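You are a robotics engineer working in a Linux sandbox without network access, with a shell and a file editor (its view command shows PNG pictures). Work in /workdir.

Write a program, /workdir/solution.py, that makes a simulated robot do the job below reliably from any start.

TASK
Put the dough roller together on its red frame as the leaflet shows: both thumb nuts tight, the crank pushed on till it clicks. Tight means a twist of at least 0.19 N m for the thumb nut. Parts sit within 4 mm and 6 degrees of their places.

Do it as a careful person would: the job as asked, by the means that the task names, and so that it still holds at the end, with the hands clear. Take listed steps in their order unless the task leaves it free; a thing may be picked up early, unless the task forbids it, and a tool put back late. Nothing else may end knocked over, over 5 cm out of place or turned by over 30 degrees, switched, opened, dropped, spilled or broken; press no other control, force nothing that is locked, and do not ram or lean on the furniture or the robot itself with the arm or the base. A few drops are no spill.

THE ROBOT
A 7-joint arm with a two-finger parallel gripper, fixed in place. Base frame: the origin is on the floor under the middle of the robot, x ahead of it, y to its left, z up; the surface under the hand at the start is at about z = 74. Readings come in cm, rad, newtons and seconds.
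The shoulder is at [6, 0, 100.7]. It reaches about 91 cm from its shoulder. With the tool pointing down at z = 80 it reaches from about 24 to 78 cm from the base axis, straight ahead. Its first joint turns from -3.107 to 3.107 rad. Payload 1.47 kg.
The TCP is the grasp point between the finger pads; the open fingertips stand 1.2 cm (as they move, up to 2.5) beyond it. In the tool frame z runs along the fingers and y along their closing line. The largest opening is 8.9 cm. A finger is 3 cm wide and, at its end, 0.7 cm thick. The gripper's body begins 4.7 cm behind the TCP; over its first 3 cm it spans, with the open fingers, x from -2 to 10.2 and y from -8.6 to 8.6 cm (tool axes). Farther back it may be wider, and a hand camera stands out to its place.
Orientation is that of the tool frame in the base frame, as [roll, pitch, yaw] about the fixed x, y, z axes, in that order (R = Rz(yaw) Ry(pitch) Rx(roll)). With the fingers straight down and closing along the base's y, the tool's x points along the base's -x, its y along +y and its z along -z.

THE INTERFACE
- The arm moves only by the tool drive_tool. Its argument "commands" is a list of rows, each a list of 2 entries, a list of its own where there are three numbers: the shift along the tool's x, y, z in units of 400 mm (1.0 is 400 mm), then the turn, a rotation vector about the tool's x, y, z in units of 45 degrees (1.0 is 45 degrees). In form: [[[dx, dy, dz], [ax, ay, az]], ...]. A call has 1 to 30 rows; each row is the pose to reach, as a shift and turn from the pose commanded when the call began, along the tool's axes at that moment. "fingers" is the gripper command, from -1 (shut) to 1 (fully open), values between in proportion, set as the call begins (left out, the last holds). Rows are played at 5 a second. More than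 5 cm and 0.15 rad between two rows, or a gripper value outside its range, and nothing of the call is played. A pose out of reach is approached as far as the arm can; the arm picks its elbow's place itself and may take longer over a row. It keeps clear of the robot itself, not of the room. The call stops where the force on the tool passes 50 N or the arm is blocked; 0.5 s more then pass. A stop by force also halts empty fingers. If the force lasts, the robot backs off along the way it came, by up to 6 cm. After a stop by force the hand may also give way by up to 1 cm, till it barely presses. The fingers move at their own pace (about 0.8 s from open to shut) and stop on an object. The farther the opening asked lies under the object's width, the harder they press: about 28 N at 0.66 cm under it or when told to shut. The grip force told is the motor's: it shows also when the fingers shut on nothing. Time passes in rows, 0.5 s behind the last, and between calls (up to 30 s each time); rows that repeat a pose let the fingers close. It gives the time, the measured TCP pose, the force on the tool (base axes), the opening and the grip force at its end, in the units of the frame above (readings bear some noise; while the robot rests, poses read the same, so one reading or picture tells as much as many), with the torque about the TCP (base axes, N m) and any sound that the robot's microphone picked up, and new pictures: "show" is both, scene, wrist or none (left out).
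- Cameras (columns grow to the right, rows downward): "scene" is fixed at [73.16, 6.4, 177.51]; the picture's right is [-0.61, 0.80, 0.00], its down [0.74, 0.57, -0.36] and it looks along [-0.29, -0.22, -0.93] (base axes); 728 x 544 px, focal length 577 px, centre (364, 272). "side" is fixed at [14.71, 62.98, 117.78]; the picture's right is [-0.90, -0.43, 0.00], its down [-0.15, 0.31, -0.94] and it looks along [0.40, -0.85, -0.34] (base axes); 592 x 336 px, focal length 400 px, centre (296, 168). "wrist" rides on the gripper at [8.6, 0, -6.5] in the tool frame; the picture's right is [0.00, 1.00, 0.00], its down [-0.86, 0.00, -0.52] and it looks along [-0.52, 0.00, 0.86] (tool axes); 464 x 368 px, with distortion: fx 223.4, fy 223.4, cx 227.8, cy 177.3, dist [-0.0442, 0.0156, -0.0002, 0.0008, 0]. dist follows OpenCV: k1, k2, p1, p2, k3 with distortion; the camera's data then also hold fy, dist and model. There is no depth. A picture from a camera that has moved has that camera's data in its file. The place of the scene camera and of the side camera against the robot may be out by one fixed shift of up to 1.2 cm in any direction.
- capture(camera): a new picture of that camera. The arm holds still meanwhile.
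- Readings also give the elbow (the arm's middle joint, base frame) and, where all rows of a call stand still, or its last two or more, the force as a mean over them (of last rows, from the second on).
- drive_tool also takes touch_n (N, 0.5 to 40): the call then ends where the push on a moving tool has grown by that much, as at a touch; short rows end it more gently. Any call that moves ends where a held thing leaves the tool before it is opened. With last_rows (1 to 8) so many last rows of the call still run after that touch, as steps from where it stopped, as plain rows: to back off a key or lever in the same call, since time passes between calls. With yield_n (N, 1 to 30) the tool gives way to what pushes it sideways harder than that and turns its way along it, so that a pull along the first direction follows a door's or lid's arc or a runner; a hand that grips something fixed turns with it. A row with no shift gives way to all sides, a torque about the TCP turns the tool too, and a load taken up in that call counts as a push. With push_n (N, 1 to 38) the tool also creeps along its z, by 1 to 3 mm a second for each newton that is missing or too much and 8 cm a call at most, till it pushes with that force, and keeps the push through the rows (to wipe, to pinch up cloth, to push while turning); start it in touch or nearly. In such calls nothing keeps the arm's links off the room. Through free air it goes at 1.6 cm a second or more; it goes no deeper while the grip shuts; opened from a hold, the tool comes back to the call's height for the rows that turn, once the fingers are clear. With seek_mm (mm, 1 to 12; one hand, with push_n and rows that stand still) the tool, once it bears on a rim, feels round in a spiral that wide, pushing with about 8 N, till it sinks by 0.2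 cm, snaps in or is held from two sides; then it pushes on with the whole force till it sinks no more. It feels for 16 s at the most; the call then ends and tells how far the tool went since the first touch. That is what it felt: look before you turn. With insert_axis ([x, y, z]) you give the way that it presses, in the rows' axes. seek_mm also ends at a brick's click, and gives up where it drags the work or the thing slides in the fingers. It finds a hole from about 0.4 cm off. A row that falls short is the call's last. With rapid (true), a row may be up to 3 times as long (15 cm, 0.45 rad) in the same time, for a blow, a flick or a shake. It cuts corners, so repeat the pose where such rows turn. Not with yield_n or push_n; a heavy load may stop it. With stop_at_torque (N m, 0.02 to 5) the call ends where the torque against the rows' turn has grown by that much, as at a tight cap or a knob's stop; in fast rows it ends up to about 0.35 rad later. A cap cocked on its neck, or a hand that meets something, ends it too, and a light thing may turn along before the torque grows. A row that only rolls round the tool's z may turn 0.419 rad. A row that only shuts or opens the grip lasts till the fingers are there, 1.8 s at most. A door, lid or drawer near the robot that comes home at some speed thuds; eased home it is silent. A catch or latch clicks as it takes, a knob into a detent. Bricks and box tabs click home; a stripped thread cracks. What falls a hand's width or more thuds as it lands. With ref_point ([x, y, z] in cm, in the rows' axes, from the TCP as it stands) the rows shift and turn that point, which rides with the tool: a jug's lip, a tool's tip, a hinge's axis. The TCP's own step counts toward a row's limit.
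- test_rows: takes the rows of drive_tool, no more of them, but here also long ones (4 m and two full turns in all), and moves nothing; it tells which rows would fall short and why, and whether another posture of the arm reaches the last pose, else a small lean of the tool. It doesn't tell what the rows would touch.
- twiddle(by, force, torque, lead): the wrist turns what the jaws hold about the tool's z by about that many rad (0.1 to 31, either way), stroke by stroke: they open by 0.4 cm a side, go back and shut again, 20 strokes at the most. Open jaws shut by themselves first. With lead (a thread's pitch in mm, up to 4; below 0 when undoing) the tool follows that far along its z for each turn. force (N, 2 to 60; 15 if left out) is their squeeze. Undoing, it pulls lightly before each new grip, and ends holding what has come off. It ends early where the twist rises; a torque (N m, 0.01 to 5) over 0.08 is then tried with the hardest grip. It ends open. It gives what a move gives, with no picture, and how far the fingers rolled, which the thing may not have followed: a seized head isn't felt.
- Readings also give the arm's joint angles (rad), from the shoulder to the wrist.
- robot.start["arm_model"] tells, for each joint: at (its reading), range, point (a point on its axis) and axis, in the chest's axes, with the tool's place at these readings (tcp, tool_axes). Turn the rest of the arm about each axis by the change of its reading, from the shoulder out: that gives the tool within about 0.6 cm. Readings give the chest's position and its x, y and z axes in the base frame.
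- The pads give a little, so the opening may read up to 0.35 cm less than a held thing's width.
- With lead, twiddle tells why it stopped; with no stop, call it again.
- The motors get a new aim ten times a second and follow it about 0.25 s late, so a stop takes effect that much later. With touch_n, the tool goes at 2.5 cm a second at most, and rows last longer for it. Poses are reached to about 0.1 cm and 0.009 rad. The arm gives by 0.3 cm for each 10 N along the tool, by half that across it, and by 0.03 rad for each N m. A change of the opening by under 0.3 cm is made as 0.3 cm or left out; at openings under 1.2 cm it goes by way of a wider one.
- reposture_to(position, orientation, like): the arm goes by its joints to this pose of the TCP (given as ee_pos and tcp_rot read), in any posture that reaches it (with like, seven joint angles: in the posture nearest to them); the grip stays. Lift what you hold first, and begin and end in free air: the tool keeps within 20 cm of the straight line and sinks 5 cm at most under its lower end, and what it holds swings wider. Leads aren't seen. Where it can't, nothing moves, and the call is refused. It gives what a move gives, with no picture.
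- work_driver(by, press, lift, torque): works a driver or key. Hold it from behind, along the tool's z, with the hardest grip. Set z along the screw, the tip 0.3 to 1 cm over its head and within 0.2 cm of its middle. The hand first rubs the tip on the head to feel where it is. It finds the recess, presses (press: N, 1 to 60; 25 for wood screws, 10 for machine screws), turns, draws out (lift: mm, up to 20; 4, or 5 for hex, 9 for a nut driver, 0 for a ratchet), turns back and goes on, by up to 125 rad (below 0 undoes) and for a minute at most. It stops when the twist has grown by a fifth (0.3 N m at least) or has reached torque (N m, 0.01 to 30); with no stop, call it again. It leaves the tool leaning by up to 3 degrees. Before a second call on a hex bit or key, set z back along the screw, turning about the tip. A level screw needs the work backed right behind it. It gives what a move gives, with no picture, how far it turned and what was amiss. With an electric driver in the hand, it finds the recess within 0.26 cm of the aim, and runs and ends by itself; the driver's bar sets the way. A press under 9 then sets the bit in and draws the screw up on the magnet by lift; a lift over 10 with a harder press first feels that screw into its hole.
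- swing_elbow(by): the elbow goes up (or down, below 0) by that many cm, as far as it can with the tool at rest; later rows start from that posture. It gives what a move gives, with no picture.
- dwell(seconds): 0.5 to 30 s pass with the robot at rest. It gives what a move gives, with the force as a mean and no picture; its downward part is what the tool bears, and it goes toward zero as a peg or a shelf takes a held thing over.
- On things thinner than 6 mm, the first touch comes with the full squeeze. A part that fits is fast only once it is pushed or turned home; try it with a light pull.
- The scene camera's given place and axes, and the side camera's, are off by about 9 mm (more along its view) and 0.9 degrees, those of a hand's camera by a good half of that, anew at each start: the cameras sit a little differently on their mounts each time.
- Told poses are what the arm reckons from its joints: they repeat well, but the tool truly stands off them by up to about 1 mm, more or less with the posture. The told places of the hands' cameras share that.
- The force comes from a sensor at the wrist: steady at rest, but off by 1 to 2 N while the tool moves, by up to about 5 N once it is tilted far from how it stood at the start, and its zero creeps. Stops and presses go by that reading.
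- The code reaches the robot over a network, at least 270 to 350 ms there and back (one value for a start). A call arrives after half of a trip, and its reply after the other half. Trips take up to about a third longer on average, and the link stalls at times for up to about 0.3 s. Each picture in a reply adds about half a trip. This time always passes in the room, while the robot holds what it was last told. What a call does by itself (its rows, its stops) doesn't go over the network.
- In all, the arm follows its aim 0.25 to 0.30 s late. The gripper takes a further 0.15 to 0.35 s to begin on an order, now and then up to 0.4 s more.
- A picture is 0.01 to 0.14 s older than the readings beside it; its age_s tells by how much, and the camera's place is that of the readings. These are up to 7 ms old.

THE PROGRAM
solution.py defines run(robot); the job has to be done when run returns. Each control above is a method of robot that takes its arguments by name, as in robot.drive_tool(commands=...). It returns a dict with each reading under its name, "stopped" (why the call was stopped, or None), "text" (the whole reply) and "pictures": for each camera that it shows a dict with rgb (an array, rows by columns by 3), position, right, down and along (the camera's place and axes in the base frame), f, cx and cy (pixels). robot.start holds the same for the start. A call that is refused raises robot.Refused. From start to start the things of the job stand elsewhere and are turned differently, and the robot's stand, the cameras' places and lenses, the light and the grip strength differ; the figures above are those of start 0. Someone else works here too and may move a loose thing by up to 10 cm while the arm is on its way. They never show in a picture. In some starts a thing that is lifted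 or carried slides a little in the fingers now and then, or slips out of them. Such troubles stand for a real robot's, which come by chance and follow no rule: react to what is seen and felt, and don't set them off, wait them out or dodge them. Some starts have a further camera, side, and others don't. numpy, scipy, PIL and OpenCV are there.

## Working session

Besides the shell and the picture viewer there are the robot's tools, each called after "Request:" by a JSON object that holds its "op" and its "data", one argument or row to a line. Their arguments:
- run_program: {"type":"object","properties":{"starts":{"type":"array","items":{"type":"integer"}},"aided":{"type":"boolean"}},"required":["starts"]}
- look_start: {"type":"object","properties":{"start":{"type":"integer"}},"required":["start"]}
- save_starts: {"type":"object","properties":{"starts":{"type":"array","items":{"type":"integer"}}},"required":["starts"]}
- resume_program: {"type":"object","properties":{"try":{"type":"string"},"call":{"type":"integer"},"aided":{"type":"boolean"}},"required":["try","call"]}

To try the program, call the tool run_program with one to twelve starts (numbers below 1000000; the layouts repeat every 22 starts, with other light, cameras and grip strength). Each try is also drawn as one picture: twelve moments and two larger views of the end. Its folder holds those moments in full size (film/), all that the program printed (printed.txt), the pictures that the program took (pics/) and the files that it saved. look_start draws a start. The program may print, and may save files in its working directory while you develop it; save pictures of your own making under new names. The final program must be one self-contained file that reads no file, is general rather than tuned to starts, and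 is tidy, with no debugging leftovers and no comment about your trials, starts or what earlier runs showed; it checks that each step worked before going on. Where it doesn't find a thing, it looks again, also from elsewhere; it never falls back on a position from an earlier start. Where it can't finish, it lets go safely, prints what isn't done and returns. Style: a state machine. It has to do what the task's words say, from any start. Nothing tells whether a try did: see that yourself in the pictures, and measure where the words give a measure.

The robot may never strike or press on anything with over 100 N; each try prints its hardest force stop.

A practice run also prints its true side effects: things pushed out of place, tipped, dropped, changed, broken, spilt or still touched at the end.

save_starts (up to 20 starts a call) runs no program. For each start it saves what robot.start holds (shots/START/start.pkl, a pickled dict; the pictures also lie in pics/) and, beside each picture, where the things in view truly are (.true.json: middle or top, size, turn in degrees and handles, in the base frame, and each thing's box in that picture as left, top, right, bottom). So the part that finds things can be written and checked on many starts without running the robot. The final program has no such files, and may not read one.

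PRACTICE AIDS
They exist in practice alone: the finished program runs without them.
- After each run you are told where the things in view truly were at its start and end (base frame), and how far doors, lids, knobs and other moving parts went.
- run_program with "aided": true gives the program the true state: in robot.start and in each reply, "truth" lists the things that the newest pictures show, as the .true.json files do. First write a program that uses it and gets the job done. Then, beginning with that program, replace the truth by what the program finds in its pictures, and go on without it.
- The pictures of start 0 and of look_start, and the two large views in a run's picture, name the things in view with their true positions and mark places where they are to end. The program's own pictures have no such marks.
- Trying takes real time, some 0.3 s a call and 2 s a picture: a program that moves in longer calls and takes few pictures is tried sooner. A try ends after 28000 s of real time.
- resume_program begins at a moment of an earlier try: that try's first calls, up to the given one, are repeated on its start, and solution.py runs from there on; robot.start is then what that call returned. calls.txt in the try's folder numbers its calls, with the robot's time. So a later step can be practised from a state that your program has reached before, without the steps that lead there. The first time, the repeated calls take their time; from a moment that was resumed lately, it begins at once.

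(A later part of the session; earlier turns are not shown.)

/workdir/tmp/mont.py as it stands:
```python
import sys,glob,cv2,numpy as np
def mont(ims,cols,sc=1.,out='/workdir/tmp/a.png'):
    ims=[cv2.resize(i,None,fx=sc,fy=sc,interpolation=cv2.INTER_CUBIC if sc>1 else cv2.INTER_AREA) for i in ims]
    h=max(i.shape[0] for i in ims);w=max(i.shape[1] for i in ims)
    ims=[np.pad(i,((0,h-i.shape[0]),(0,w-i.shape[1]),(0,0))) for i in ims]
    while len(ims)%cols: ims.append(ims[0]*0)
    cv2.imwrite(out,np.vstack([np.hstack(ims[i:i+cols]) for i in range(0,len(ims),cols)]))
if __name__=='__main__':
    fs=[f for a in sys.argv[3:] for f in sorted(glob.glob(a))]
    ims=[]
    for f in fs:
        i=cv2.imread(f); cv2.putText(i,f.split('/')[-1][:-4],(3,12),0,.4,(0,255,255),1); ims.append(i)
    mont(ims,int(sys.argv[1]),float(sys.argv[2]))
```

```bash
cd /workdir; cat src/d_motion.py src/e_world.py
```

```text
# ---------------------------------------------------------------- moving

class Setback(Exception):
    """A step did not go as it should."""


class Lost(Setback):
    """The held part has left the fingers."""


def tool_pose(position, yaw, lean=(0, 0)):
    """The tool pointing down, with its camera's side away from `yaw`, then leaned so that it points along `lean`."""
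    return pose(position, (lean[1], -lean[0], 0)) @ pose(turn=(0, 0, yaw)) @ POINTING_DOWN


def gap(shape, T, other, U, within):
    """The distance between two bodies, or `within` if it is larger."""
    least = within
    centre, radius = (other.lo.min(axis=0) + other.hi.max(axis=0)) / 2, norm(other.hi.max(axis=0) - other.lo.min(axis=0)) / 2
    if shape.distance(apply(inverse(T) @ U, [centre]))[0] > radius + within:
        return within
    for a, b, M in ((shape, other, inverse(U) @ T), (other, shape, inverse(T) @ U)):
        points = apply(M, a.outline(Z * 1e3)[0] if a.limbs else a.points)
        points = points[((points > b.lo.min(axis=0) - within) & (points < b.hi.max(axis=0) + within)).all(axis=1)]
        if len(points):
            least = min(least, b.distance(points).min())
    return least


class Arm:
    """The robot's arm: its readings, its reach and its moves."""

    def __init__(self, robot):
        self.robot = robot
        start = robot.start
        self.shoulder = np.array(start["chest position"]) + start["arm_model"]["point"][1]
        self.mounts = {name: np.eye(4) for name in ("scene", "side", "wrist")}
        self.holding = None
        self.read(start)
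        self.aim = self.at.copy()

    def read(self, reply):
        self.reply = reply
        self.at = pose(reply["ee_pos"], Rotation.from_euler("xyz", reply["tcp_rot"]).as_rotvec())
        self.opening = reply["opening"]
        self.force = np.array(reply.get("mean force", reply["contact_force"]))

    def picture(self, camera="wrist", reply=None):
        """The camera's picture from a reply that holds one, or else a new one."""
        reply = reply or self.reply
        if camera not in reply.get("pictures", {}):
            reply = self.robot.capture(camera=camera)
        hand = hand_shape(self.opening)
        own = [(hand.fingers, self.at)] if camera == "wrist" else [(hand, self.at)] + self.links()
        return Picture(camera, reply["pictures"][camera], self.mounts, self.at, own)

    def wrist(self, T):
        back = apply(T, -WRIST_BACK * Z)
        inward = self.shoulder - back
        inward -= T[:3, 2] * (inward @ T[:3, 2])
        return back + WRIST_OFFSET * inward / norm(inward)

    def slack(self, T):
        """By how much the arm could stretch beyond this pose."""
        return UPPER_ARM + FOREARM - norm(self.wrist(T) - self.shoulder)

    def spine(self, T):
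        """Points along the wrist and the forearm, with the elbow up."""
        wrist = self.wrist(T)
        length = min(norm(wrist - self.shoulder), UPPER_ARM + FOREARM)
        out = (wrist - self.shoulder) / norm(wrist - self.shoulder)
        up = (Z - out * out[2]) / norm(Z - out * out[2])
        along = (UPPER_ARM ** 2 - FOREARM ** 2 + length ** 2) / (2 * length)
        elbow = self.shoulder + along * out + np.sqrt(max(UPPER_ARM ** 2 - along ** 2, 0)) * up
        return np.vstack([apply(T, np.outer((-21, -25), Z)), np.linspace(wrist, elbow, 8)])

    def links(self):
        """Boxes round the arm's links as they stand."""
        elbow = np.array(self.reply["elbow"])
        points = np.vstack([self.spine(self.at)[:2], np.linspace(self.wrist(self.at), elbow, 5),
                            np.linspace(elbow, self.shoulder, 4), self.shoulder - np.outer((10, 20), Z)])
        boxes = Shape()
        for point in points:
            boxes.solid(*(point[:, None] + (-7.5, 7.5)))
        return [(boxes, np.eye(4))]

    def polar(self, T):
        """Bearing, radius, height, twist and lean: straight lines in these keep the wrist joints in range."""
        offset = T[:3, 3] - self.shoulder
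        bearing = np.arctan2(offset[1], offset[0])
        axis = T[:3, 2]
        lean = axis[:2] / max(norm(axis[:2]), 1e-9) * np.arccos(np.clip(-axis[2], -1, 1))
        yaw = yaw_of(inverse(pose(turn=(lean[1], -lean[0], 0))) @ T @ POINTING_DOWN)
        lean = apply(pose(turn=(0, 0, -bearing)), (*lean, 0))[:2]
        return np.array([bearing, norm(offset[:2]), T[2, 3], (yaw - bearing) % (2 * np.pi), *lean])

    def posture(self):
        """The polar form of the present aim, with the twist that the last joint really has."""
        q = self.polar(self.aim)
        q[3] += 2 * np.pi * round((np.pi - self.reply["joint angles"][6] - q[3]) / (2 * np.pi))
        return q

    def unpolar(self, q):
        return pose((*self.shoulder[:2], 0), (0, 0, q[0])) @ tool_pose((q[1], 0, q[2]), q[3], q[4:])

    def reaches(self, T, slack=0.8):
        """Whether the arm stretches so far and its last joint, which a sideways lean also turns, stays in range."""
        _, radius, _, twist, outward, sideways = self.polar(T)
        bend = (1.1 * radius - 20) * DEG - 1.45 * outward
        swing = np.clip(1.15 * np.arctan2(np.sin(sideways) * np.cos(bend), max(np.sin(bend), 0.02)), -1.9, 1.9)
        return radius > 26 and max(abs(twist - np.pi), abs(twist - np.pi + swing)) < 165 * DEG and self.slack(T) > slack

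    def pulled_in(self, T, slack=1.0):
        for _ in range(6):
            short = slack - self.slack(T)
            if short < 0.05:
                break
            T = self.unpolar(self.polar(T) - (0, short, 0, 0, 0, 0))
        return T

    def drive(self, path, opening=None, **options):
        """Plays one call of poses; tells whether it ran to its end."""
        steps = [inverse(self.aim) @ T for T in path]
        rows = [[(D[:3, 3] / 40).tolist(), (turn_of(D) / (np.pi / 4)).tolist()] for D in steps]
        if opening is not None:
            options["fingers"] = float(np.clip(2 * opening / FULL_OPENING - 1, -1, 1))
        before = self.aim
        self.read(self.robot.drive_tool(commands=rows, **options))
        whole = not self.reply["stopped"] and not any(key.startswith("out of reach") for key in self.reply)
        self.aim = path[-1]
        if not whole:
            line = [between(A, B, k) for A, B in zip([before] + path, path) for k in np.linspace(0, 1, 21)]
            self.aim = min(line, key=lambda T: apart(T, self.at) + 10 * norm(turn_of(inverse(T) @ self.at)))
        if apart(self.aim, self.at) > 0.7 or norm(turn_of(inverse(self.aim) @ self.at)) > 0.05:
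            self.aim, whole = self.at, False
        if "the measured one" in self.reply["text"]:
            self.aim = self.at
        if self.holding and (self.opening < 0.55 * self.holding or "left the tool" in (self.reply["stopped"] or "")):
            raise Lost("the part has left the fingers")
        return whole

    def follow(self, path, opening=None, show=None, **options):
        """Plays a path of any length; the picture is taken at its end."""
        calls = -(-len(path) // 30)
        for k, rows in enumerate(np.array_split(np.arange(len(path)), calls)):
            if show and k == calls - 1:
                options["show"] = show
            if not self.drive([path[i] for i in rows], opening, **options):
                return False
        return True

    def straighten(self, T):
        """Goes to a pose by the joints, into the posture with the elbow up."""
        bearing, _, _, twist, _, _ = self.polar(T)
        like = [float(bearing), 0.2, 0.0, 1.7, 0.0, 1.25, float(np.pi - twist)]
        orientation = Rotation.from_matrix(T[:3, :3]).as_euler("xyz").tolist()
        self.read(self.robot.reposture_to(position=T[:3, 3].tolist(), orientation=orientation, like=like))
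        self.aim = T if apart(T, self.at) < 0.5 else self.at

    def line(self, goal, step=2.0, start=None):
        start = self.aim if start is None else start
        count = max(apart(start, goal) / step, norm(turn_of(inverse(start) @ goal)) / min(0.14, step / 8), 1)
        count = int(np.ceil(count - 1e-6))
        return [between(start, goal, (k + 1) / count) for k in range(count)]

    def trim(self, goal, tries=2, **options):
        """Takes out what the measured pose still lacks; for use in free air."""
        for _ in range(tries):
            if apart(goal, self.at) < 0.035 and norm(turn_of(inverse(goal) @ self.at)) < 0.003:
                break
            self.aim = self.at
            self.follow(self.line(goal, 1.0), **options)

    def grip(self, opening, rows=4):
        self.drive([self.aim] * rows, opening)
# ---------------------------------------------------------------- what is where

class Part:
    def __init__(self, kind):
        self.kind, self.pose, self.fitted = kind, None, False
        self.last_seen, self.tumbled = None, False

    @property
    def loose(self):
        return self.pose is not None and not self.fitted

    @property
    def body(self):
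        return self.kind.shape, self.pose


class Bench:
    """Knows where the things are, and moves the arm among them."""

    def __init__(self, robot):
        self.arm = Arm(robot)
        self.frame = self.leaflet = self.rest = None
        kinds = [LONG_ROLLER, SHORT_ROLLER, PLATE, BOARD, BOARD, CRANK] + 2 * [BRASS, SPACER, TOP_BLOCK, NUT]
        self.parts = [Part(kind) for kind in kinds]
        self.held = self.in_hand = None

    def fixtures(self):
        known = [(FRAME.shape, self.frame), (LEAFLET, self.leaflet)] + [p.body for p in self.parts if p.fitted]
        return [body for body in known if body[1] is not None]

    def bodies(self, *but):
        loose = [p.body for p in self.parts if p.loose and p is not self.held]
        rest = [] if self.rest is None else [(ROLLER_REST, self.rest)]
        skipped = [p.pose for p in but]
        return [body for body in self.fixtures() + loose + rest if not any(body[1] is T for T in skipped)]

    def clearance(self, T, opening, bodies, within=2.0, load=None):
        """The least distance of the hand, the forearm and a load (shape, pose in the hand) to the bodies."""
        movers = [(hand_shape(opening), T)] + ([(load[0], T @ load[1])] if load else [])
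        spine = self.arm.spine(T)
        least = min(within, spine[:, 2].min() - 6.5 - TABLE)
        for shape, U in bodies + [(fence, self.frame) for fence in FENCES if self.leaflet is not None]:
            least = min(least, shape.distance(apply(inverse(U), spine)).min() - 6.5)
            for mover, V in movers:
                least = gap(mover, V, shape, U, max(least, 0.01)) if least > 0 else least
        return least

    def route(self, goal, opening):
        """A free path to the goal: straight if that is clear, else over an arch that is high enough."""
        arm, bodies = self.arm, self.bodies()
        load = (self.held.kind.shape, self.in_hand) if self.held else None
        a, b = arm.posture(), arm.polar(goal)
        ends = [(T, self.clearance(T, opening, bodies, load=load)) for T in (arm.aim, goal)]
        for z in [None] + [z for z in TABLE + np.arange(8, 34, 3) if z > min(a[2], b[2])]:
            knots = [a, b] if z is None else [a, *(np.r_[q[:2], max(z, q[2]), q[3:]] for q in (a, b)), b]
            path = []
            for q, r in zip(knots, knots[1:]):
                A, B = arm.unpolar(q), arm.unpolar(r)
                turn = abs(r[0] + r[3] - q[0] - q[3]) + 1.2 * norm((r - q)[4:]) + 0.5 * abs(r[0] - q[0]) * norm(q[4:])
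                count = int(np.ceil(max(apart(A, B) / 3.8, turn / 0.135) - 1e-6))
                path += [arm.unpolar(q + (r - q) * (k + 1) / count) for k in range(count)]
            slack = min(1.0, arm.slack(goal), arm.slack(arm.aim))
            path = [arm.pulled_in(T, slack) for T in path[:-1]] + [goal]
            halves = [between(A, B, 0.5) for A, B in zip([arm.aim] + path, path)]
            for T in path[:-1] + halves:
                margin = min([1.8] + [0.6 * room + 0.2 * apart(T, end) for end, room in ends])
                if self.clearance(T, opening, bodies, load=load) < margin - 0.05:
                    break
            else:
                return [T for A, B in zip([arm.aim] + path, path) for T in self.split(A, B)]
        raise Setback("no free way")

    @staticmethod
    def split(A, B):
        count = int(max(apart(A, B) / 4.9, norm(turn_of(inverse(A) @ B)) / 0.148)) + 1
        return [between(A, B, (k + 1) / count) for k in range(count)]

    def untangle(self, bearing, twist):
        """Brings the arm into its plain posture, high above the table."""
        arm, q = self.arm, self.arm.posture()
        if q[2] < TABLE + 29:
            arm.follow(arm.line(arm.pulled_in(at_height(arm.aim, TABLE + 30)), 4.0))
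        arm.straighten(arm.unpolar(np.array([bearing, 46, TABLE + 32, twist, 0, 0])))

    def travel(self, goal, opening=None, show=None):
        arm = self.arm
        for _ in range(2):
            path = self.route(goal, arm.opening if opening is None else max(opening, arm.opening))
            if arm.follow(path + [goal] * bool(show), opening, show):
                return
            if arm.reply["stopped"]:
                break
            self.untangle(arm.polar(self.frame)[0], arm.polar(goal)[3])
        raise Setback("the arm was held up on its way")

    def viewpoint(self, target, distance, yaw, lean=(0, 0)):
        """The tool pose from which the hand's camera looks at a point."""
        T = tool_pose((0, 0, 0), yaw, lean)
        return shifted(T, target - apply(T, CAMERA_PLACE + distance * CAMERA_LOOK))

    def look(self, goal, opening=None):
        self.travel(self.arm.pulled_in(goal), opening, "wrist")
        return self.arm.picture()
```

```bash
cd /workdir; cat src/f_survey.py src/g_grasp.py
```

```text
# ---------------------------------------------------------------- finding things

def remounted(picture, T, x):
    """Where a thing at T would seem to be if the camera sat otherwise on its mount by x."""
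    return picture.pose @ inverse(pose(x[:3], x[3:6])) @ inverse(picture.pose) @ T


def spot_frame(pictures):
    """The rough place of the frame, as the largest red patch on the table; None if there is none."""
    overhead = Overhead(pictures, [], (50, 0), (45, 70), 0.5)
    red = cv2.blur(overhead.layer(TABLE + 2, "red")[1].astype(np.float32), (29, 29))
    return overhead.grid[np.unravel_index(red.argmax(), red.shape)] if red.max() > 0.45 else None


def measure_frame(bench, near, views):
    """Finds the frame's pose and the true mount of the hand's camera together, from views all round."""
    guesses = [T for p in views for T in Overhead([p], [], near, (18, 18), 0.3).candidates(FRAME, FRAME.lyings[0], 1)]
    if len(guesses) < 3:
        return False
    yaw = np.angle(np.exp(4j * np.array([yaw_of(T) for T in guesses])).sum()) / 4
    middle = np.median([T[:2, 3] for T in guesses], axis=0)
    T = max((flat(*middle, yaw + k * np.pi / 2) for k in range(4)),
            key=lambda T: sum(p.tint_at("white", apply(T, LABEL), [(FRAME.shape, raised(T, -0.1))]) or 0 for p in views))
    sightings = [(p, FRAME.shape, lambda x, p=p: remounted(p, slid(T, x[6:]), x), []) for p in views]
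    x = fit(sightings, (0.5, 0.5, 0.5, 0.01, 0.01, 0.01, 1, 1, 0.1), (8, 6, 4, 3, 2, 1.5, 1.5, 1.5))
    if min(p.support(FRAME.shape, place(x), [])[0] for p, _, place, _ in sightings) < 0.3:
        return False
    bench.arm.mounts["wrist"] = bench.arm.mounts["wrist"] @ pose(x[:3], x[3:6])
    bench.frame = slid(T, x[6:])
    return True


def find_leaflet(bench, pictures):
    """The pose of the leaflet, which stands behind the frame."""
    slope = pose(turn=(0, -LEAFLET_SLOPE, 0))
    guesses = np.array([bench.frame @ flat(x, y, yaw * DEG, 0) @ slope
                        for x in np.arange(14, 36, 1.0) for y in np.arange(-18, 18, 1.5) for yaw in range(-12, 13, 2)])
    rim, inward = LEAFLET.points[::3], np.cross(Z, LEAFLET.tangents[::3]) * -0.9
    score = np.zeros(len(guesses))
    for picture in pictures:
        level, seen = picture.plain.mean(axis=2), picture.uncovered([(FRAME.shape, bench.frame)])
        inner, outer = (picture.project(points @ guesses[:, :3, :3].transpose(0, 2, 1) + guesses[:, None, :3, 3])
                        for points in (rim + inward, rim - inward))
        step = np.clip(sample(level, inner) - sample(level, outer), -0.2, 0.2)
        score += (step * sample(seen, inner) * sample(seen, outer)).mean(axis=1)
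    T = guesses[score.argmax()]
    return slid(T, fit([(p, LEAFLET, lambda x: slid(T, x), bench.fixtures()) for p in pictures], (1, 1, 0.05), (5, 3, 2)))


def on_ground(bench, part, T):
    """The pose T, which is one on the table, set on whatever lies under it."""
    under = [(FRAME.shape, bench.frame, 0.65)] + [(*p.body, 1.0) for p in bench.parts
                                                  if p.kind in (BOARD, PLATE) and p.loose and p is not part]
    T = at_height(T, TABLE + part.kind.lying_of(T).pose[2, 3])
    for shape, U, height in under:
        if shape.distance(apply(inverse(U), [(*T[:2, 3], TABLE + 0.45)]))[0] < 0:
            return raised(T, height)
    return T


def sighting(bench, part, T, pictures, reaches=(3, 2, 1.5, 1.5)):
    """A guess at a loose part's pose, refined, and how sure it is."""
    bodies = bench.bodies(part)
    T = settle_on_table(part.kind, on_ground(bench, part, T), pictures, bodies, reaches)
    if any(gap(part.kind.shape, T, *body, 0.1) < -0.3 for body in bodies if body[0] is not ROLLER_REST):
        return T, 0.0
    return T, rate(part.kind, T, pictures, bodies)


def find_part(bench, part, pictures, middle, half, tumbled=False):
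    """Looks for a part on a stretch of the table: lying as it was laid out, or else in any way."""
    kind, part.pose = part.kind, None
    overhead = Overhead(pictures, bench.bodies(), middle, half, 0.2 if max(half) > 8 else 0.1)
    guesses = [T for lying in kind.lyings[:None if tumbled else 1] for T in overhead.candidates(kind, lying, 2)]
    found = [sighting(bench, part, T, pictures) for T in guesses]
    T, sure = max(found, key=lambda f: f[1], default=(None, 0))
    if sure < 0.75 or max(half) < 40: print(f"  find {kind.name[:9]}", [(f[0][:3, 3].round(1).tolist(), kind.lyings.index(kind.lying_of(f[0])), round(f[1], 2)) for f in sorted(found, key=lambda f: -f[1])[:4]])  # DEV
    if sure > 0.55:
        part.pose = part.last_seen = T
    return sure


def refresh(bench, picture):
    """Brings what is known of the loose parts in view up to date; those that have gone are sought nearby."""
    for part in bench.parts:
        if not part.loose or part is bench.held:
            continue
        was, sharpness = part.pose, picture.sharpness(part.pose[:3, 3])
        if sharpness < 6.5 or picture.support(*part.body, bench.bodies(part))[1] < 0.75:
            continue
        T, sure = sighting(bench, part, was, [picture])
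        if sure < 0.9 or sharpness > 11:
            stance = flat(*was[:2, 3], 0)
            near = span(-0.6, 0.6, 1.5 / sharpness)
            turns = span(-0.12, 0.12, 0.04) if part.kind.period else (0,)
            T, sure = track(part.kind, was, stance, (near, near, (0,), (0,), (0,), turns),
                            (1, 1, 1e-6, 1e-6, 1e-6, 0.3 if part.kind.period else 1e-6), [picture], bench.bodies(part))
        print(f"  see {part.kind.name[:9]} moved {apart(T, was):.2f} sure {sure:.2f}") if sure < 0.7 or apart(T, was) > 0.3 else 0  # DEV
        if sure > 0.55:
            part.pose = part.last_seen = T
        elif sharpness > 8:
            find_part(bench, part, [picture], was[:2, 3], (14, 14))


def overview(bench, target, distance, twist=np.pi):
    """A picture of a place on the table from above it, taken as near to this twist and distance as can be."""
    arm = bench.arm
    bearing = arm.polar(flat(*target[:2], 0))[0]
    outward = np.array([np.cos(bearing), np.sin(bearing)])
    for extra, turn, lean in itertools.product((0, 5, 10, 16), (0, 0.5, 1), span(0, 40, 8) * DEG):
        T = bench.viewpoint(target, distance + extra, bearing + twist + turn * (np.pi - twist), lean * outward)
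        if arm.reaches(T) and bench.clearance(T, FULL_OPENING, bench.bodies()) > 1.5:
            return bench.look(T, FULL_OPENING)
    return bench.look(arm.unpolar(np.array([bearing, 60, TABLE + 32, np.pi, 0.3, 0])), FULL_OPENING)


def examine(bench, part, place):
    """Looks closely at a part from two sides, to tell in which way it lies."""
    target = np.array([*place[:2], TABLE + 1])
    twists = (125 * DEG, 235 * DEG)[::1 if bench.arm.posture()[3] < np.pi else -1]
    reach = norm(part.kind.shape.hi.max(axis=0) - part.kind.shape.lo.min(axis=0))
    views = [overview(bench, target, 15 + 0.6 * reach, twist) for twist in twists]
    find_part(bench, part, views, target[:2], (5, 5), tumbled=True)
    if part.pose is not None: DEBUG.extend((p, [part.body]) for p in views)  # DEV
    part.tumbled = part.pose is None


def seek(bench, part):
    """Looks for a missing part, first where it was last, then all over the table."""
    places = [apply(bench.frame, (x, y, 0)) for x, y in ((-16, -38), (12, -40), (13, -8), (-16, -8), (-14, 24), (12, 24))]
    if part.last_seen is not None:
        places.sort(key=lambda place: norm(place - part.last_seen[:3, 3]))
        places.insert(0, at_height(part.last_seen, TABLE)[:3, 3])
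    for place in places:
        for twists in ((np.pi,), (105 * DEG, 255 * DEG))[:2 if part.last_seen is not None else 1]:
            views = [overview(bench, place, 30, twist) for twist in twists]
            for other in bench.parts:
                if other.pose is None and (other is part or not other.tumbled):
                    find_part(bench, other, views, place[:2], (24, 24), other.tumbled)
            if part.pose is not None:
                return
    part.tumbled = True
    raise Setback("the %s is not to be seen" % part.kind.name)


def survey(bench):
    """Finds the frame, the leaflet and the loose parts."""
    arm = bench.arm
    near = spot_frame([arm.picture("scene"), arm.picture("wrist")])
    for bearing in (0, -0.7, 0.7):
        if near is None:
            picture = bench.look(arm.unpolar(np.array([bearing, 48, TABLE + 36, np.pi, 0, 0])), FULL_OPENING)
            near = spot_frame([picture, arm.picture("scene")])
    if near is None:
        raise Setback("the frame is not to be seen")
    bench.frame = flat(*near, 0)
    bearing = arm.polar(bench.frame)[0]
    twists = np.array([25, 115, 205, 295] if arm.posture()[3] < np.pi else [335, 245, 155, 65]) * DEG
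    if abs(arm.reply["joint angles"][2]) > 0.5:
        bench.untangle(bearing, twists[0])
    views = [bench.look(bench.viewpoint(np.r_[near, TABLE + 7], 29, bearing + twist), FULL_OPENING) for twist in twists]
    if not measure_frame(bench, near, views):
        raise Setback("the frame could not be measured")
    bench.leaflet = find_leaflet(bench, views)
    views += [overview(bench, apply(bench.frame, (x, y, 0)), 34) for x, y in ((4, -33), (0, 24))]
    reach = abs(bench.frame[:2, :2]) @ (32, 46)
    for part in bench.parts:
        find_part(bench, part, views, apply(bench.frame, (0, -7, 0))[:2], reach)
    rollers = [part.pose for part in bench.parts if part.kind in (LONG_ROLLER, SHORT_ROLLER) and part.loose]
    if len(rollers) == 2:
        bench.rest = at_height(between(*rollers, 0.5), TABLE)
# ---------------------------------------------------------------- taking and putting down

class Pinch:
    """A way to take a lying part: where the fingertips end, the tool's yaw and the width between the pads."""

    def __init__(self, tip, yaw, width):
        self.tip, self.yaw, self.width = np.array(tip, float), yaw, width

    def tool(self, lean=0.0, askew=0.0, ahead=None):
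        """The tool's pose, leaned about the closing line, with the middle of the fingertips `ahead` of the tip."""
        if ahead is None:
            ahead = 1.5 * (np.cos(lean) - max(0.2, 1 - abs(lean) / (31 * DEG)))
        upright = tool_pose((0, 0, 0), self.yaw + askew)
        T = upright @ pose(turn=(0, lean, 0))
        middle = self.tip + np.sign(lean) * ahead * upright[:3, 0] + 1.5 * abs(np.sin(lean)) * Z
        return shifted(T, middle - apply(T, tip_length(self.width) * Z))


def both_ways(tip, yaw, width):
    return [Pinch(tip, yaw, width), Pinch(np.multiply(tip, (-1, -1, 1)), yaw + np.pi, width)]


def all_round(tip, width):
    return [Pinch(tip, yaw * DEG, width) for yaw in range(0, 360, 15)]


def fitting_pinches(kind, lying):
    """The pinches from which a part can go straight to its seat."""
    height, side = lying.pose[2, 3], lying.pose[0, 0]
    if lying.flips:
        return []
    if kind in (LONG_ROLLER, SHORT_ROLLER):
        return [Pinch((0, 1.0, height - 0.8), -np.pi / 2, 3.2)]
    return {BRASS: both_ways((0, 0, 0.6), 0, 1.9), SPACER: both_ways((0, 0, 2.15), 0, 1.9),
            TOP_BLOCK: both_ways((0, 0, 1.2), 0, 1.9), BOARD: both_ways((0, -BOARD_HOLD, 0.25), -np.pi / 2, 5.0),
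            PLATE: both_ways((0, 0, 0.2), np.pi / 2, 5.4), NUT: all_round((0, 0, 0.4), 2.6),
            CRANK: [Pinch((side * CRANK_ARM, -1.9, 0.25), np.pi / 2, 1.7)]}[kind]


def extent(kind, lying):
    return abs(lying.pose[:3, :3]) @ (kind.shape.hi.max(axis=0) - kind.shape.lo.min(axis=0))


def fetching_pinches(kind, lying):
    """The pinches by which a part can be moved on the table."""
    (width, length, _), height, side = extent(kind, lying), lying.pose[2, 3], lying.pose[0, 0]
    if kind in (LONG_ROLLER, SHORT_ROLLER):
        return [Pinch((0, y, height - 0.8), v * np.pi / 2, 3.2) for v in (-1, 1) for y in (0.7, -1.5, 3)]
    if kind in (BOARD, PLATE):
        return [p for y in (0, -2, 2, -4, 4) for p in both_ways((0, y, 0.15), np.pi / 2, width)]
    if kind is CRANK:
        return [Pinch((side * CRANK_ARM, -1.9, 0.2), v * np.pi / 2, 1.7) for v in (-1, 1)] \
            + [Pinch((side * 0.2, HUB_LENGTH / 2, 0.2), yaw, HUB_LENGTH) for yaw in (0, np.pi)]
    if kind is NUT and lying.flips != 1:
        return all_round((0, 0, 0.2), 2.6) + all_round((0, 0, 0.85), 2.6)
    return [p for z in (0.25, 0.9) for s in (0, -0.8, 0.8)
            for p in both_ways((s, 0, z), 0, length) + both_ways((0, s / 2, z), np.pi / 2, width)]


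class Grasp:
    """The tool's pose on a part, the opening to come with, and the part's attitude for putting it down again."""

    def __init__(self, width, tool, opening, attitude=None, askew=0.0):
        self.width, self.tool, self.opening, self.attitude, self.askew = width, tool, opening, attitude, askew


def approach_room(bench, part, T, opening):
    """The hand's least distance to other things on its way straight down to T."""
    if apply(T, hand_shape(opening).points)[:, 2].min() < TABLE - 0.05:
        return 0.0
    bodies, room = bench.bodies(part), 1.0
    for height in (0, 2.5, 5, 8):
        room = bench.clearance(raised(T, height), opening, bodies, room) if room > 0 else room
    return room


def first_free(bench, part, where, options, slack):
    """The first of the options (pinch, tool, attitude, askew) that is in reach and has room, as a Grasp."""
    lying = part.kind.lying_of(where).pose
    stance = where @ inverse(lying)
    options = [option for option in options if bench.arm.reaches(stance @ option[1], slack)][:400]
    for spare, room in ((1.5, 0.7), (1.0, 0.35), (0.7, 0.15)):
        for pinch, tool, attitude, askew in options:
            opening = min(pinch.width + spare + 3.2 * abs(np.sin(askew)), FULL_OPENING)
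            if approach_room(bench, part, stance @ tool, opening) >= room:
                return Grasp(pinch.width, inverse(lying) @ tool, opening, attitude, askew)
    return None


def useful_grasp(bench, part, where):
    """A grasp that brings the job on: one to fit the part with or, if it lies tipped, to turn it toward upright."""
    kind, arm = part.kind, bench.arm
    lying = kind.lying_of(where)
    stance = where @ inverse(lying.pose)
    options = [(pinch, pinch.tool(), None, 0.0) for pinch in fitting_pinches(kind, lying)]
    options.sort(key=lambda option: abs(arm.polar(stance @ option[1])[3] - np.pi))
    for pinch in fetching_pinches(kind, lying) if lying.flips else ():
        for lean, roll in ((52 * DEG, -1), (-28 * DEG, 1)):
            axis = pinch.tool()[:3, 1]
            rolled = kind.lying_of(pose(turn=axis * roll * np.pi / 2) @ lying.pose)
            depth = abs(pinch.tool()[:3, 0]) @ extent(kind, lying) / 2 if kind is not NUT or lying.flips == 1 else 1.3
            tool = pinch.tool(lean, ahead=depth + 0.2 - 1.5 * np.cos(lean))
            if rolled.flips < lying.flips and norm(pinch.tip) < 0.3 and abs(arm.polar(stance @ tool)[4]) < 22 * DEG:
                options.append((pinch, tool, pose(turn=axis * roll * 80 * DEG) @ lying.pose, 0.0))
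    return first_free(bench, part, where, options, 1.2)


def fetching_grasp(bench, part):
    """Any grasp that takes the part where it lies, as upright and as square as may be; or None."""
    lying = part.kind.lying_of(part.pose)
    stance, options = part.pose @ inverse(lying.pose), []
    askews = (0,) if part.kind is NUT else (0, -10, 10, -20, 20)
    for pinch, askew, lean in itertools.product(fetching_pinches(part.kind, lying), askews, range(-48, 49, 4)):
        tool = pinch.tool(lean * DEG, askew * DEG)
        if bench.arm.slack(stance @ tool) > 0.8:
            _, _, _, twist, _, sideways = bench.arm.polar(stance @ tool)
            cost = abs(lean) + 1.2 * abs(askew) + 20 * abs(sideways) + 5 * abs(twist - np.pi)
            options.append((cost + 6 * norm(pinch.tip) + 2 * pinch.width, (pinch, tool, lying.pose, askew * DEG)))
    return first_free(bench, part, part.pose, [option for _, option in sorted(options, key=lambda o: o[0])], 0.8)


def pick(bench, part, grasp):
    """Goes down on the part from above it, shuts the fingers and lifts it a little."""
    arm, T = bench.arm, part.pose @ grasp.tool
    arm.follow(arm.line(raised(T, 3.2)), grasp.opening)
    if not arm.follow(arm.line(T, 0.5), touch_n=4):
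        raise Setback("the fingers met something on their way down")
    arm.drive([T] * 5, 0, show="wrist")
    if not -0.5 < arm.opening - grasp.width < 0.3:
        raise Setback("the fingers did not get hold of the " + part.kind.name)
    stance = flat(*apply(T, tip_length(grasp.width) * Z)[:2], yaw_of(T))
    squared = stance @ pose(turn=(0, 0, grasp.askew)) @ inverse(stance) @ part.pose
    near, yaw = span(-0.4, 0.4, 0.1), 0.05 if part.kind.period else 1e-6
    part.pose, sure = track(part.kind, squared, stance, (near, near, (0,), (0,), (0,), (0,)),
                            (0.3, 0.3, 1e-6, 1e-6, 1e-6, yaw), [arm.picture()], bench.bodies(part))
    print(f"  took {(inverse(stance) @ part.pose)[:2, 3].round(2) - (inverse(stance) @ squared)[:2, 3].round(2)} sure {sure:.2f} w {arm.opening}")  # DEV
    DEBUG.append((arm.picture(), [part.body]))  # DEV
    bench.held, bench.in_hand, arm.holding = part, inverse(arm.at) @ part.pose, grasp.width
    arm.follow(arm.line(arm.pulled_in(raised(T, 4), 0.6)))


def measure_hold(bench, picture):
    """Sees how the held part sits in the fingers, which may have let it slide or swing."""
    kind, was = bench.held.kind, picture.tool @ bench.in_hand
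    pads = picture.tool @ pose((0, 0, tip_length(bench.arm.holding) - 0.6))
    spans = (span(-0.5, 0.5, 0.1), span(-0.4, 0.4, 0.1), span(-0.2, 0.6, 0.1), (0,), span(-0.12, 0.12, 0.04), (0,))
    T, sure = track(kind, was, pads, spans, (0.2, 0.2, 0.1, 0.01, 0.05, 0.01), [picture], bench.fixtures())
    bench.in_hand = inverse(picture.tool) @ T
    D = inverse(pads) @ T @ inverse(was) @ pads  # DEV
    print(f"  hold {D[:3, 3].round(2)} {(turn_of(D) / DEG).round(1)} sure {sure:.2f} w {bench.arm.opening}")  # DEV
    DEBUG.append((picture, [(kind.shape, T)]))  # DEV


def let_go(bench, spare, rise):
    """Opens the fingers a little and takes the hand straight up."""
    arm, part, width = bench.arm, bench.held, bench.arm.holding
    part.pose = part.last_seen = arm.at @ bench.in_hand
    bench.held = arm.holding = None
    arm.grip(width + spare, 5)
    arm.follow(arm.line(arm.pulled_in(raised(arm.aim, rise), 0.6), 2.0))


def set_on_table(bench, T):
    """The held part's pose T at the height where the part, or else the hand, comes down on the table."""
    hand = apply(T @ inverse(bench.in_hand), hand_shape(bench.arm.holding).points)
    own = apply(T, bench.held.kind.shape.outline(apply(inverse(T), T[:3, 3] + (1e3, 1e3, 0)))[0])
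    return raised(T, TABLE - min(own[:, 2].min(), hand[:, 2].min() - 0.1))


def free_spot(bench, attitude):
    """A pose on the table, in this attitude, at which the held part can be put down and be taken again."""
    arm, part = bench.arm, bench.held
    lying = part.kind.lying_of(attitude)
    flipping = norm(turn_of(attitude @ inverse(lying.pose))) > 0.05
    level = set_on_table(bench, raised(attitude, TABLE))
    tool = level @ inverse(bench.in_hand)
    lean = np.arccos(np.clip(-tool[2, 2], -1, 1))
    pointing, facing = np.arctan2(tool[1, 2], tool[0, 2]), yaw_of(tool) + np.pi
    if flipping:
        turns = [side * np.pi / 2 - pointing for side in (-1, 1)]
    elif lean > 0.3:
        turns = [turn * DEG - pointing for turn in (0, -25, 25, -55, 55, -90, 90)]
    else:
        turns = [turn * DEG - facing for turn in (0, -45, 45, -90, 90)]
    spots, bodies = [], bench.bodies(part)
    for x, y in itertools.product(span(-22, 18, 2.5), span(-46, 34, 2.5)):
        place = apply(bench.frame, (x, y, 0))
        bearing, radius = arm.polar(pose(place))[:2]
        best = 54 if lying.flips or flipping else 68 if lean > 0.3 else np.clip(radius, 45, 66)
        for rank, turn in enumerate(turns if 42 < radius < 69 else ()):
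            cost = norm(place - part.pose[:3, 3]) + 2 * abs(radius - best) + 2.5 * rank
            spots.append((cost, flat(*place[:2], bearing + turn, 0) @ level))
    for room in (5, 3) if flipping or lying.flips else (2.5, 1.2):
        for _, spot in sorted(spots, key=lambda s: s[0]):
            T = spot @ inverse(bench.in_hand)
            if arm.reaches(T) and all(gap(part.kind.shape, spot, *body, room) >= room for body in bodies) \
                    and approach_room(bench, part, T, arm.holding + 1.2) > 0.8 \
                    and (flipping or useful_grasp(bench, part, spot)):
                return spot
    raise Setback("there is no free place on the table")


def put_down(bench, attitude):
    """Sets the held part on a free place of the table."""
    arm, part = bench.arm, bench.held
    spot = free_spot(bench, attitude)
    measure_hold(bench, bench.look(raised(spot, 3) @ inverse(bench.in_hand)))
    T = set_on_table(bench, spot) @ inverse(bench.in_hand)
    arm.follow(arm.line(raised(T, 1.0)))
    arm.follow(arm.line(raised(T, -0.3), 0.25), touch_n=3)
    let_go(bench, 1.2, 5)
    part.pose = at_height(spot, TABLE + part.kind.lying_of(spot).pose[2, 3])
    part.tumbled = norm(turn_of(attitude @ inverse(part.kind.lying_of(attitude).pose))) > 0.05
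```

```bash
cd /workdir; cat src/h_fitting.py src/i_job.py; cat tmp/off.py tmp/ed.py tmp/lg.py
```

```text
# ---------------------------------------------------------------- fitting the parts

class Step:
    """One step of the leaflet: a kind of part, its place on the frame and the tool's yaws there, the best first."""

    def __init__(self, kind, place, yaws, method):
        self.kind, self.place, self.yaws, self.method = kind, np.array(place, float), np.array(yaws) * DEG, method
        self.part = self.seat = None
        self.done = False


def seat_in_reach(bench, step):
    """The held part's seat in the frame's own axes, turned so that the arm can put it there."""
    for yaw in step.yaws:
        held = tool_pose((0, 0, 0), yaw) @ bench.in_hand
        turn = np.arctan2(-held[0, 1], held[1, 1])
        seat = pose(step.place, (0, 0, turn - wrap(turn, step.kind.period) if step.kind.period else turn))
        if held[2, 2] < 0:
            seat = seat @ pose(turn=(0, np.pi, 0))
        if bench.arm.reaches(bench.frame @ seat @ inverse(bench.in_hand)):
            return seat
    raise Setback("the seat is out of reach")


def frame_in_view(bench, picture):
    """The frame's pose as this picture has it, which takes out what the arm errs by in this posture."""
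    held = [(bench.held.kind.shape, picture.tool @ bench.in_hand)] if bench.held else []
    bodies = [part.body for part in bench.parts if part.fitted] + held
    x = fit([(picture, FRAME.shape, lambda x: slid(bench.frame, x), bodies)], (0.05, 0.05, 0.002), (3, 2, 1.5, 1.5))
    print(f"  frame {x[:2].round(2)} {x[2] / DEG:.2f}")  # DEV
    DEBUG[-1][1].append((FRAME.shape, slid(bench.frame, x))) if DEBUG[-1][0] is picture else 0  # DEV
    return slid(bench.frame, x)


def line_up(bench, seat, way):
    """Brings the held part along `way`, offsets from its seat, and looks; returns the tool's pose that seats it."""
    arm = bench.arm
    stops = [bench.frame @ shifted(seat, offset) @ inverse(bench.in_hand) for offset in way]
    path = bench.route(stops[0], arm.opening)
    for T in stops[1:]:
        path += [path[-1]] + arm.line(T, 1.0, path[-1])
    if not arm.follow(path + path[-1:], show="wrist"):
        raise Setback("the arm was held up on its way")
    picture = arm.picture()
    measure_hold(bench, picture)
    return frame_in_view(bench, picture) @ seat @ inverse(bench.in_hand)


def lower(bench, goal, height, touch=4):
    """Lowers the tool to a height above the goal, or till it touches; tells the height reached."""
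    arm = bench.arm
    arm.follow(arm.line(raised(arm.aim, goal[2, 3] + height - arm.at[2, 3]), 0.45), touch_n=touch)
    print(f"  lowered {(arm.at[:3, 3] - goal[:3, 3]).round(2)} want {height:.2f} F {arm.force}")  # DEV
    return arm.at[2, 3] - goal[2, 3]


def feel_in(bench, goal, push=8):
    """Feels round for the opening that the held part bears on."""
    arm = bench.arm
    arm.drive([arm.aim] * 3, push_n=push, seek_mm=3, insert_axis=(arm.aim[:3, :3].T @ -Z).tolist())
    arm.aim = arm.at
    print(f"  felt {(arm.at[:3, 3] - goal[:3, 3]).round(2)} F {arm.force}", arm.reply["text"].splitlines()[-1])  # DEV


def insert(bench, goal, entry, height):
    """Lowers the held part from just above its entry to a height over its seat."""
    bench.arm.trim(raised(goal, entry + 0.35))
    for _ in range(3):
        if lower(bench, goal, height) < max(height, 0) + 0.25:
            return
        feel_in(bench, goal)
    raise Setback("the %s does not go in" % bench.held.kind.name)


def slide_in_block(bench, step):
    entry = POST_TOP - step.place[2]
    goal = line_up(bench, step.seat, np.outer((entry + 3.2, entry + 0.7), Z))
    lowest_tips = {BRASS: 7.75, SPACER: 9.0, TOP_BLOCK: 12.45}[step.kind]
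    insert(bench, goal, entry, max(0.0, TABLE + lowest_tips + tip_length(bench.arm.holding) - goal[2, 3]))
    let_go(bench, 0.7, TABLE + 19 - bench.arm.at[2, 3])


def lay_in_roller(bench, step):
    entry = STUD_TOP - step.place[2]
    goal = line_up(bench, step.seat, np.outer((entry + 3.2, entry + 0.7), Z))
    insert(bench, goal, entry, -0.2)
    let_go(bench, 0.9, TABLE + 19 - bench.arm.at[2, 3])


def put_on_plate(bench, step):
    entry = STUD_TOP - step.place[2]
    goal = line_up(bench, step.seat, np.outer((entry + 2.5, entry + 0.8), Z))
    insert(bench, goal, entry, -0.2)
    let_go(bench, 1.0, 5)


def hook_on_board(bench, step):
    """Hooks the board's far hole on its peg while the fingers are still clear of the roller, then swings it in."""
    arm, out = bench.arm, np.sign(step.place[0])
    peg = pose((out * PEG_X, out * PEG_Y, PEG_FOOT))
    hooked = peg @ pose(turn=(0, 0, BOARD_SWING)) @ pose(turn=(-out * 5.5 * DEG, 0, 0)) @ inverse(peg) @ step.seat
    goal = line_up(bench, hooked, [(out * 1.2, 0, 9), (out * 1.2, 0, 1.5), (0, 0, 1.3)])
    insert(bench, goal, 0.75, -0.2)
    let_go(bench, 0.6, 7)
    DEBUG.append((arm.picture(), []))  # DEV
    yaw = step.yaws[0]
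    start = bench.frame @ tool_pose((out * (PEG_X + 2.5 + 4.2), -out * PEG_Y, PEG_FOOT + 0.1 + tip_length(0)), yaw)
    arm.follow(arm.line(at_height(start, arm.aim[2, 3]), 2), 0)
    arm.follow(arm.line(start, 2))
    DEBUG.append((arm.picture(), []))  # DEV
    arm.follow(arm.line(shifted(start, bench.frame[:3, 0] * -out * 3.8), 0.2), touch_n=3, show="wrist")
    print("  pushed", (inverse(bench.frame) @ arm.at)[:3, 3].round(2), arm.force, arm.reply["stopped"])  # DEV
    DEBUG.append((arm.picture(), []))  # DEV
    back = shifted(arm.aim, bench.frame[:3, 0] * out * 1.5)
    arm.follow(arm.line(back) + arm.line(raised(back, 9), 3, back))


def screw_on_nut(bench, step):
    arm = bench.arm
    entry = STUD_TOP - step.place[2]
    goal = line_up(bench, step.seat, np.outer((entry + 2.5, entry + 0.9), Z))
    arm.trim(raised(goal, entry + 0.5))
    lower(bench, goal, -0.2)
    feel_in(bench, goal, 5)
    part = bench.held
    bench.held = arm.holding = None
    for _ in range(3):
        arm.read(arm.robot.twiddle(by=31, torque=0.3, lead=1.5))
        arm.aim = arm.at
        print(f"  twiddled {(arm.at[:3, 3] - goal[:3, 3]).round(2)}", arm.reply["t"], arm.reply["text"].split("chest axes")[1].splitlines()[1:], arm.reply["stopped"])  # DEV
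        DEBUG.append((arm.picture(), []))  # DEV
        if "twist" in arm.reply["text"]:
            break
    arm.follow(arm.line(raised(arm.aim, 5)), 4.5)


def push_on_crank(bench, step):
    arm = bench.arm
    along = bench.frame[:3, 1]
    goal = line_up(bench, step.seat, [(0, -3.2, 9), (0, -3.0, 0), (0, -2.4, 0)])
    arm.trim(shifted(goal, -2.1 * along))
    for touch in (4, 12):
        arm.follow(arm.line(shifted(arm.aim, along * ((goal[:3, 3] - arm.at[:3, 3]) @ along + 0.8)), 0.2), touch_n=touch, show="wrist")
        print("  slid", (inverse(bench.frame) @ arm.at)[:3, 3].round(2), (arm.at[:3, 3] - goal[:3, 3]).round(2), arm.force, arm.reply["text"].split("chest axes")[1].splitlines()[1:])  # DEV
        DEBUG.append((arm.picture(), []))  # DEV
    let_go(bench, 2.0, 10)


def inspect(bench, step):
    """Looks at a part on its seat; tells its offset and its tilt, and how sure the sight is."""
    arm, T = bench.arm, bench.frame @ step.seat
    yaw = yaw_of(arm.aim @ POINTING_DOWN)
    aside = np.array([0, -np.sign(step.place[1]) * 7, 0]) if step.method is slide_in_block else np.zeros(3)
    view = bench.viewpoint(T[:3, 3] + bench.frame[:3, :3] @ aside, 20, yaw)
    if step.method is slide_in_block:
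        view = shifted(view, -6 * view[:3, 0])
    picture = bench.look(at_height(view, max(view[2, 3], TABLE + 20.5)), 7)
    bodies = bench.fixtures()
    near = span(-0.3, 0.3, 0.15)
    U, sure = track(step.kind, T, T, (near, near, span(-0.2, 2, 0.15), (0,), (0,), (0,)),
                    (0.2, 0.2, 0.3, 0.05, 0.05, 0.05), [picture], bodies)
    D = inverse(T) @ U
    print(f"  seated {D[:3, 3].round(2)} {(turn_of(D) / DEG).round(1)} sure {sure:.2f}")  # DEV
    DEBUG.append((picture, [(step.kind.shape, U)]))  # DEV
    return apart(T, U), norm(turn_of(D)), sure


def leaflet_steps():
    def blocks(kind, z):
        return [Step(kind, (0, y, z), (180, 0), slide_in_block) for y in (-FORK_Y, FORK_Y)]

    return [*blocks(BRASS, FORK_FLOOR), Step(LONG_ROLLER, (0, 0, LOWER_AXLE), (270,), lay_in_roller),
            *blocks(SPACER, LOWER_AXLE), Step(SHORT_ROLLER, (0, 0, UPPER_AXLE), (270,), lay_in_roller),
            *blocks(TOP_BLOCK, UPPER_AXLE),
            Step(BOARD, (-PEG_X, 0, PEG_FOOT), (90,), hook_on_board),
            Step(BOARD, (PEG_X, 0, PEG_FOOT), (270,), hook_on_board),
            Step(PLATE, (0, 0, POST_TOP), (270, 90), put_on_plate),
            *(Step(NUT, (v * STUD_X, -v * FORK_Y, POST_TOP + 1), (180, 135, 225), screw_on_nut) for v in (1, -1)),
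            Step(CRANK, (0, -AXLE_END - 0.35, LOWER_AXLE), (90,), push_on_crank)]
# ---------------------------------------------------------------- the job

class Job:
    """The state machine: each state does one thing and returns the next state."""

    def __init__(self, robot):
        self.bench = Bench(robot)
        self.steps = leaflet_steps()
        self.part = self.grasp = None
        self.setbacks = 0

    @property
    def step(self):
        return next((step for step in self.steps if not step.done), None)

    def run(self, state):
        while state:
            try:
                state = state()
            except Setback as setback:
                print("setback:", setback)
                self.setbacks += 1
                state = self.recover if self.setbacks < 6 else None

    def survey(self):
        survey(self.bench)
        return self.choose

    def choose(self):
        if self.step is None:
            return None
        bench = self.bench
        parts = [part for part in bench.parts if part.kind is self.step.kind and not part.fitted]
        self.part = min(parts, key=lambda p: (not p.tumbled, p.pose is None, 0 if p.pose is None else bench.arm.polar(p.pose)[1]))
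        return self.search if self.part.pose is None or self.part.tumbled else self.approach

    def search(self):
        if self.part.pose is None:
            seek(self.bench, self.part)
        if self.part.tumbled:
            examine(self.bench, self.part, self.part.pose[:3, 3])
        return self.choose

    def approach(self):
        bench, part = self.bench, self.part
        self.grasp = useful_grasp(bench, part, part.pose) or fetching_grasp(bench, part)
        if self.grasp is None:
            raise Setback("there is no way to take the " + part.kind.name)
        above = raised(part.pose @ self.grasp.tool, 6)
        print(part.kind.name, "#", bench.arm.robot.calls(), "t", bench.arm.reply["t"], "fit" if self.grasp.attitude is None else "move", (bench.arm.polar(above) * [1 / DEG, 1, 1, 1 / DEG, 1 / DEG, 1 / DEG]).round(), round(self.grasp.opening, 1))  # DEV
        refresh(bench, bench.look(above, self.grasp.opening))
        if part.pose is None or apart(raised(part.pose @ self.grasp.tool, 6), above) > 1.2:
            return self.choose
        return self.take

    def take(self):
        pick(self.bench, self.part, self.grasp)
        return self.fit if self.grasp.attitude is None else self.shift

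    def shift(self):
        put_down(self.bench, self.grasp.attitude)
        return self.choose

    def fit(self):
        step = self.step
        step.part, step.seat = self.part, seat_in_reach(self.bench, step)
        step.method(self.bench, step)
        return self.check

    def check(self):
        step = self.step
        step.part.pose = self.bench.frame @ step.seat
        inspect(self.bench, step)
        step.part.fitted = step.done = True
        self.bench.arm.robot.keep(self)  # DEV
        return self.choose

    def recover(self):
        bench, arm = self.bench, self.bench.arm
        if bench.held and arm.opening < 0.55 * arm.holding:
            part, bench.held, arm.holding = bench.held, None, None
            part.pose, part.last_seen, part.tumbled = None, arm.at @ bench.in_hand, True
            print("  lost at", (inverse(bench.frame) @ part.last_seen)[:3, 3].round(1), "#", arm.robot.calls())  # DEV
        arm.follow(arm.line(arm.pulled_in(raised(arm.aim, 6))))
        if bench.held:
            put_down(bench, bench.held.kind.lyings[0].pose)
        return self.choose
import sys,glob,pickle,time
sys.path.insert(0,'/workdir/tmp')
exec(''.join(open(f).read()+'\n\n' for f in sorted(glob.glob('/workdir/src/*.py'))))
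from lay import truth
from mont import mont
np.set_printoptions(precision=3,suppress=True,linewidth=150)
class Fake:
    def __init__(s,start): s.start=start
def load(run,cls=None):
    st,log=pickle.load(open(f'/workdir/runs/{run}/log.pkl','rb'))
    b=(cls or Bench)(Fake(st)); arm=b.arm
    pics=[]
    for c in ('scene','wrist'):
        if c in st['pictures']: p=arm.picture(c); p.call=0; pics.append(p)
    for i,(n,kw,r,_) in enumerate(log):
        if 'ee_pos' in r: arm.read(r)
        for c in r.get('pictures',{}):
            p=arm.picture(c,r); p.call=i+1; pics.append(p)
    return b,pics,log
def draw(p,bodies,sc=2,hide=(),col=(0,255,0)):
    im=cv2.resize(np.clip(p.rgb[...,::-1],0,255).astype('u1'),None,fx=sc,fy=sc,interpolation=cv2.INTER_CUBIC)
    for sh,T in bodies:
        _,px,_,_=p.edge_samples(sh,T,[h for h in hide if h[1] is not T])
        for u,v in (px+.5)*sc-.5: cv2.circle(im,(int(round(u)),int(round(v))),0 if sc<3 else 1,col,-1)
    return im
def crop(im,p,pt,half,sc):
    u,v=((p.project(np.array(pt))+.5)*sc).astype(int); h=int(half*sc)
    im=np.pad(im,((2*h,2*h),(2*h,2*h),(0,0))); u=np.clip(u,-h,im.shape[1]-3*h)+2*h; v=np.clip(v,-h,im.shape[0]-3*h)+2*h
    return im[v-h:v+h,u-h:u+h].copy()
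DEBUG=[]
def prep(run,cls=None):
    b,pics,log=load(run,cls)
    W=[p for p in pics if p.camera=='wrist'][1:]
    c=spot_frame(pics[:2]); measure_frame(b,c,W[:4]); b.leaflet=find_leaflet(b,W[:4])
    return b,{p.call:p for p in W},log
def sub(f,a,b,n=1):
    f='/workdir/src/'+f if '/' not in f else f
    s=open(f).read(); assert a in s,(f,a); open(f,'w').write(s.replace(a,b,n))
def cut(f,a,b,new):
    f='/workdir/src/'+f if '/' not in f else f
    s=open(f).read(); i=s.index(a); j=s.index(b,i+1) if b else len(s); open(f,'w').write(s[:i]+new+s[j:])
import pickle,sys
st,log=pickle.load(open(f'/workdir/runs/{sys.argv[1]}/log.pkl','rb'))
a,b=(int(sys.argv[2]),int(sys.argv[3])) if len(sys.argv)>2 else (1,len(log))
full=len(sys.argv)>4
if a<=1: print('start',st['ee_pos'],st['tcp_rot'],st['joint angles'])
for i,(n,kw,r,dt) in enumerate(log,1):
    if a<=i<=b:
        o={k:(round(v,2) if isinstance(v,float) else v) for k,v in kw.items() if k!='commands'}
        if full: print(i,n,len(kw.get('commands',[])),o,r['text'].replace('\n',' | '))
        else:
            extra={k:v for k,v in r.items() if k not in ('stopped','text','t','ee_pos','tcp_rot','contact_force','torque','opening','grasp_force','joint angles','elbow',"joints allow a turn about the tool's z of",'chest position','chest axes','pictures','truth','taken','mean force') and not k.startswith('stopped in')}
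            print(i,n[:5],len(kw.get('commands',[])),o,r.get('t'),r.get('ee_pos'),'F',r.get('contact_force'),'w',r.get('opening'),(r.get('stopped') or '')[:60],extra or '')
```

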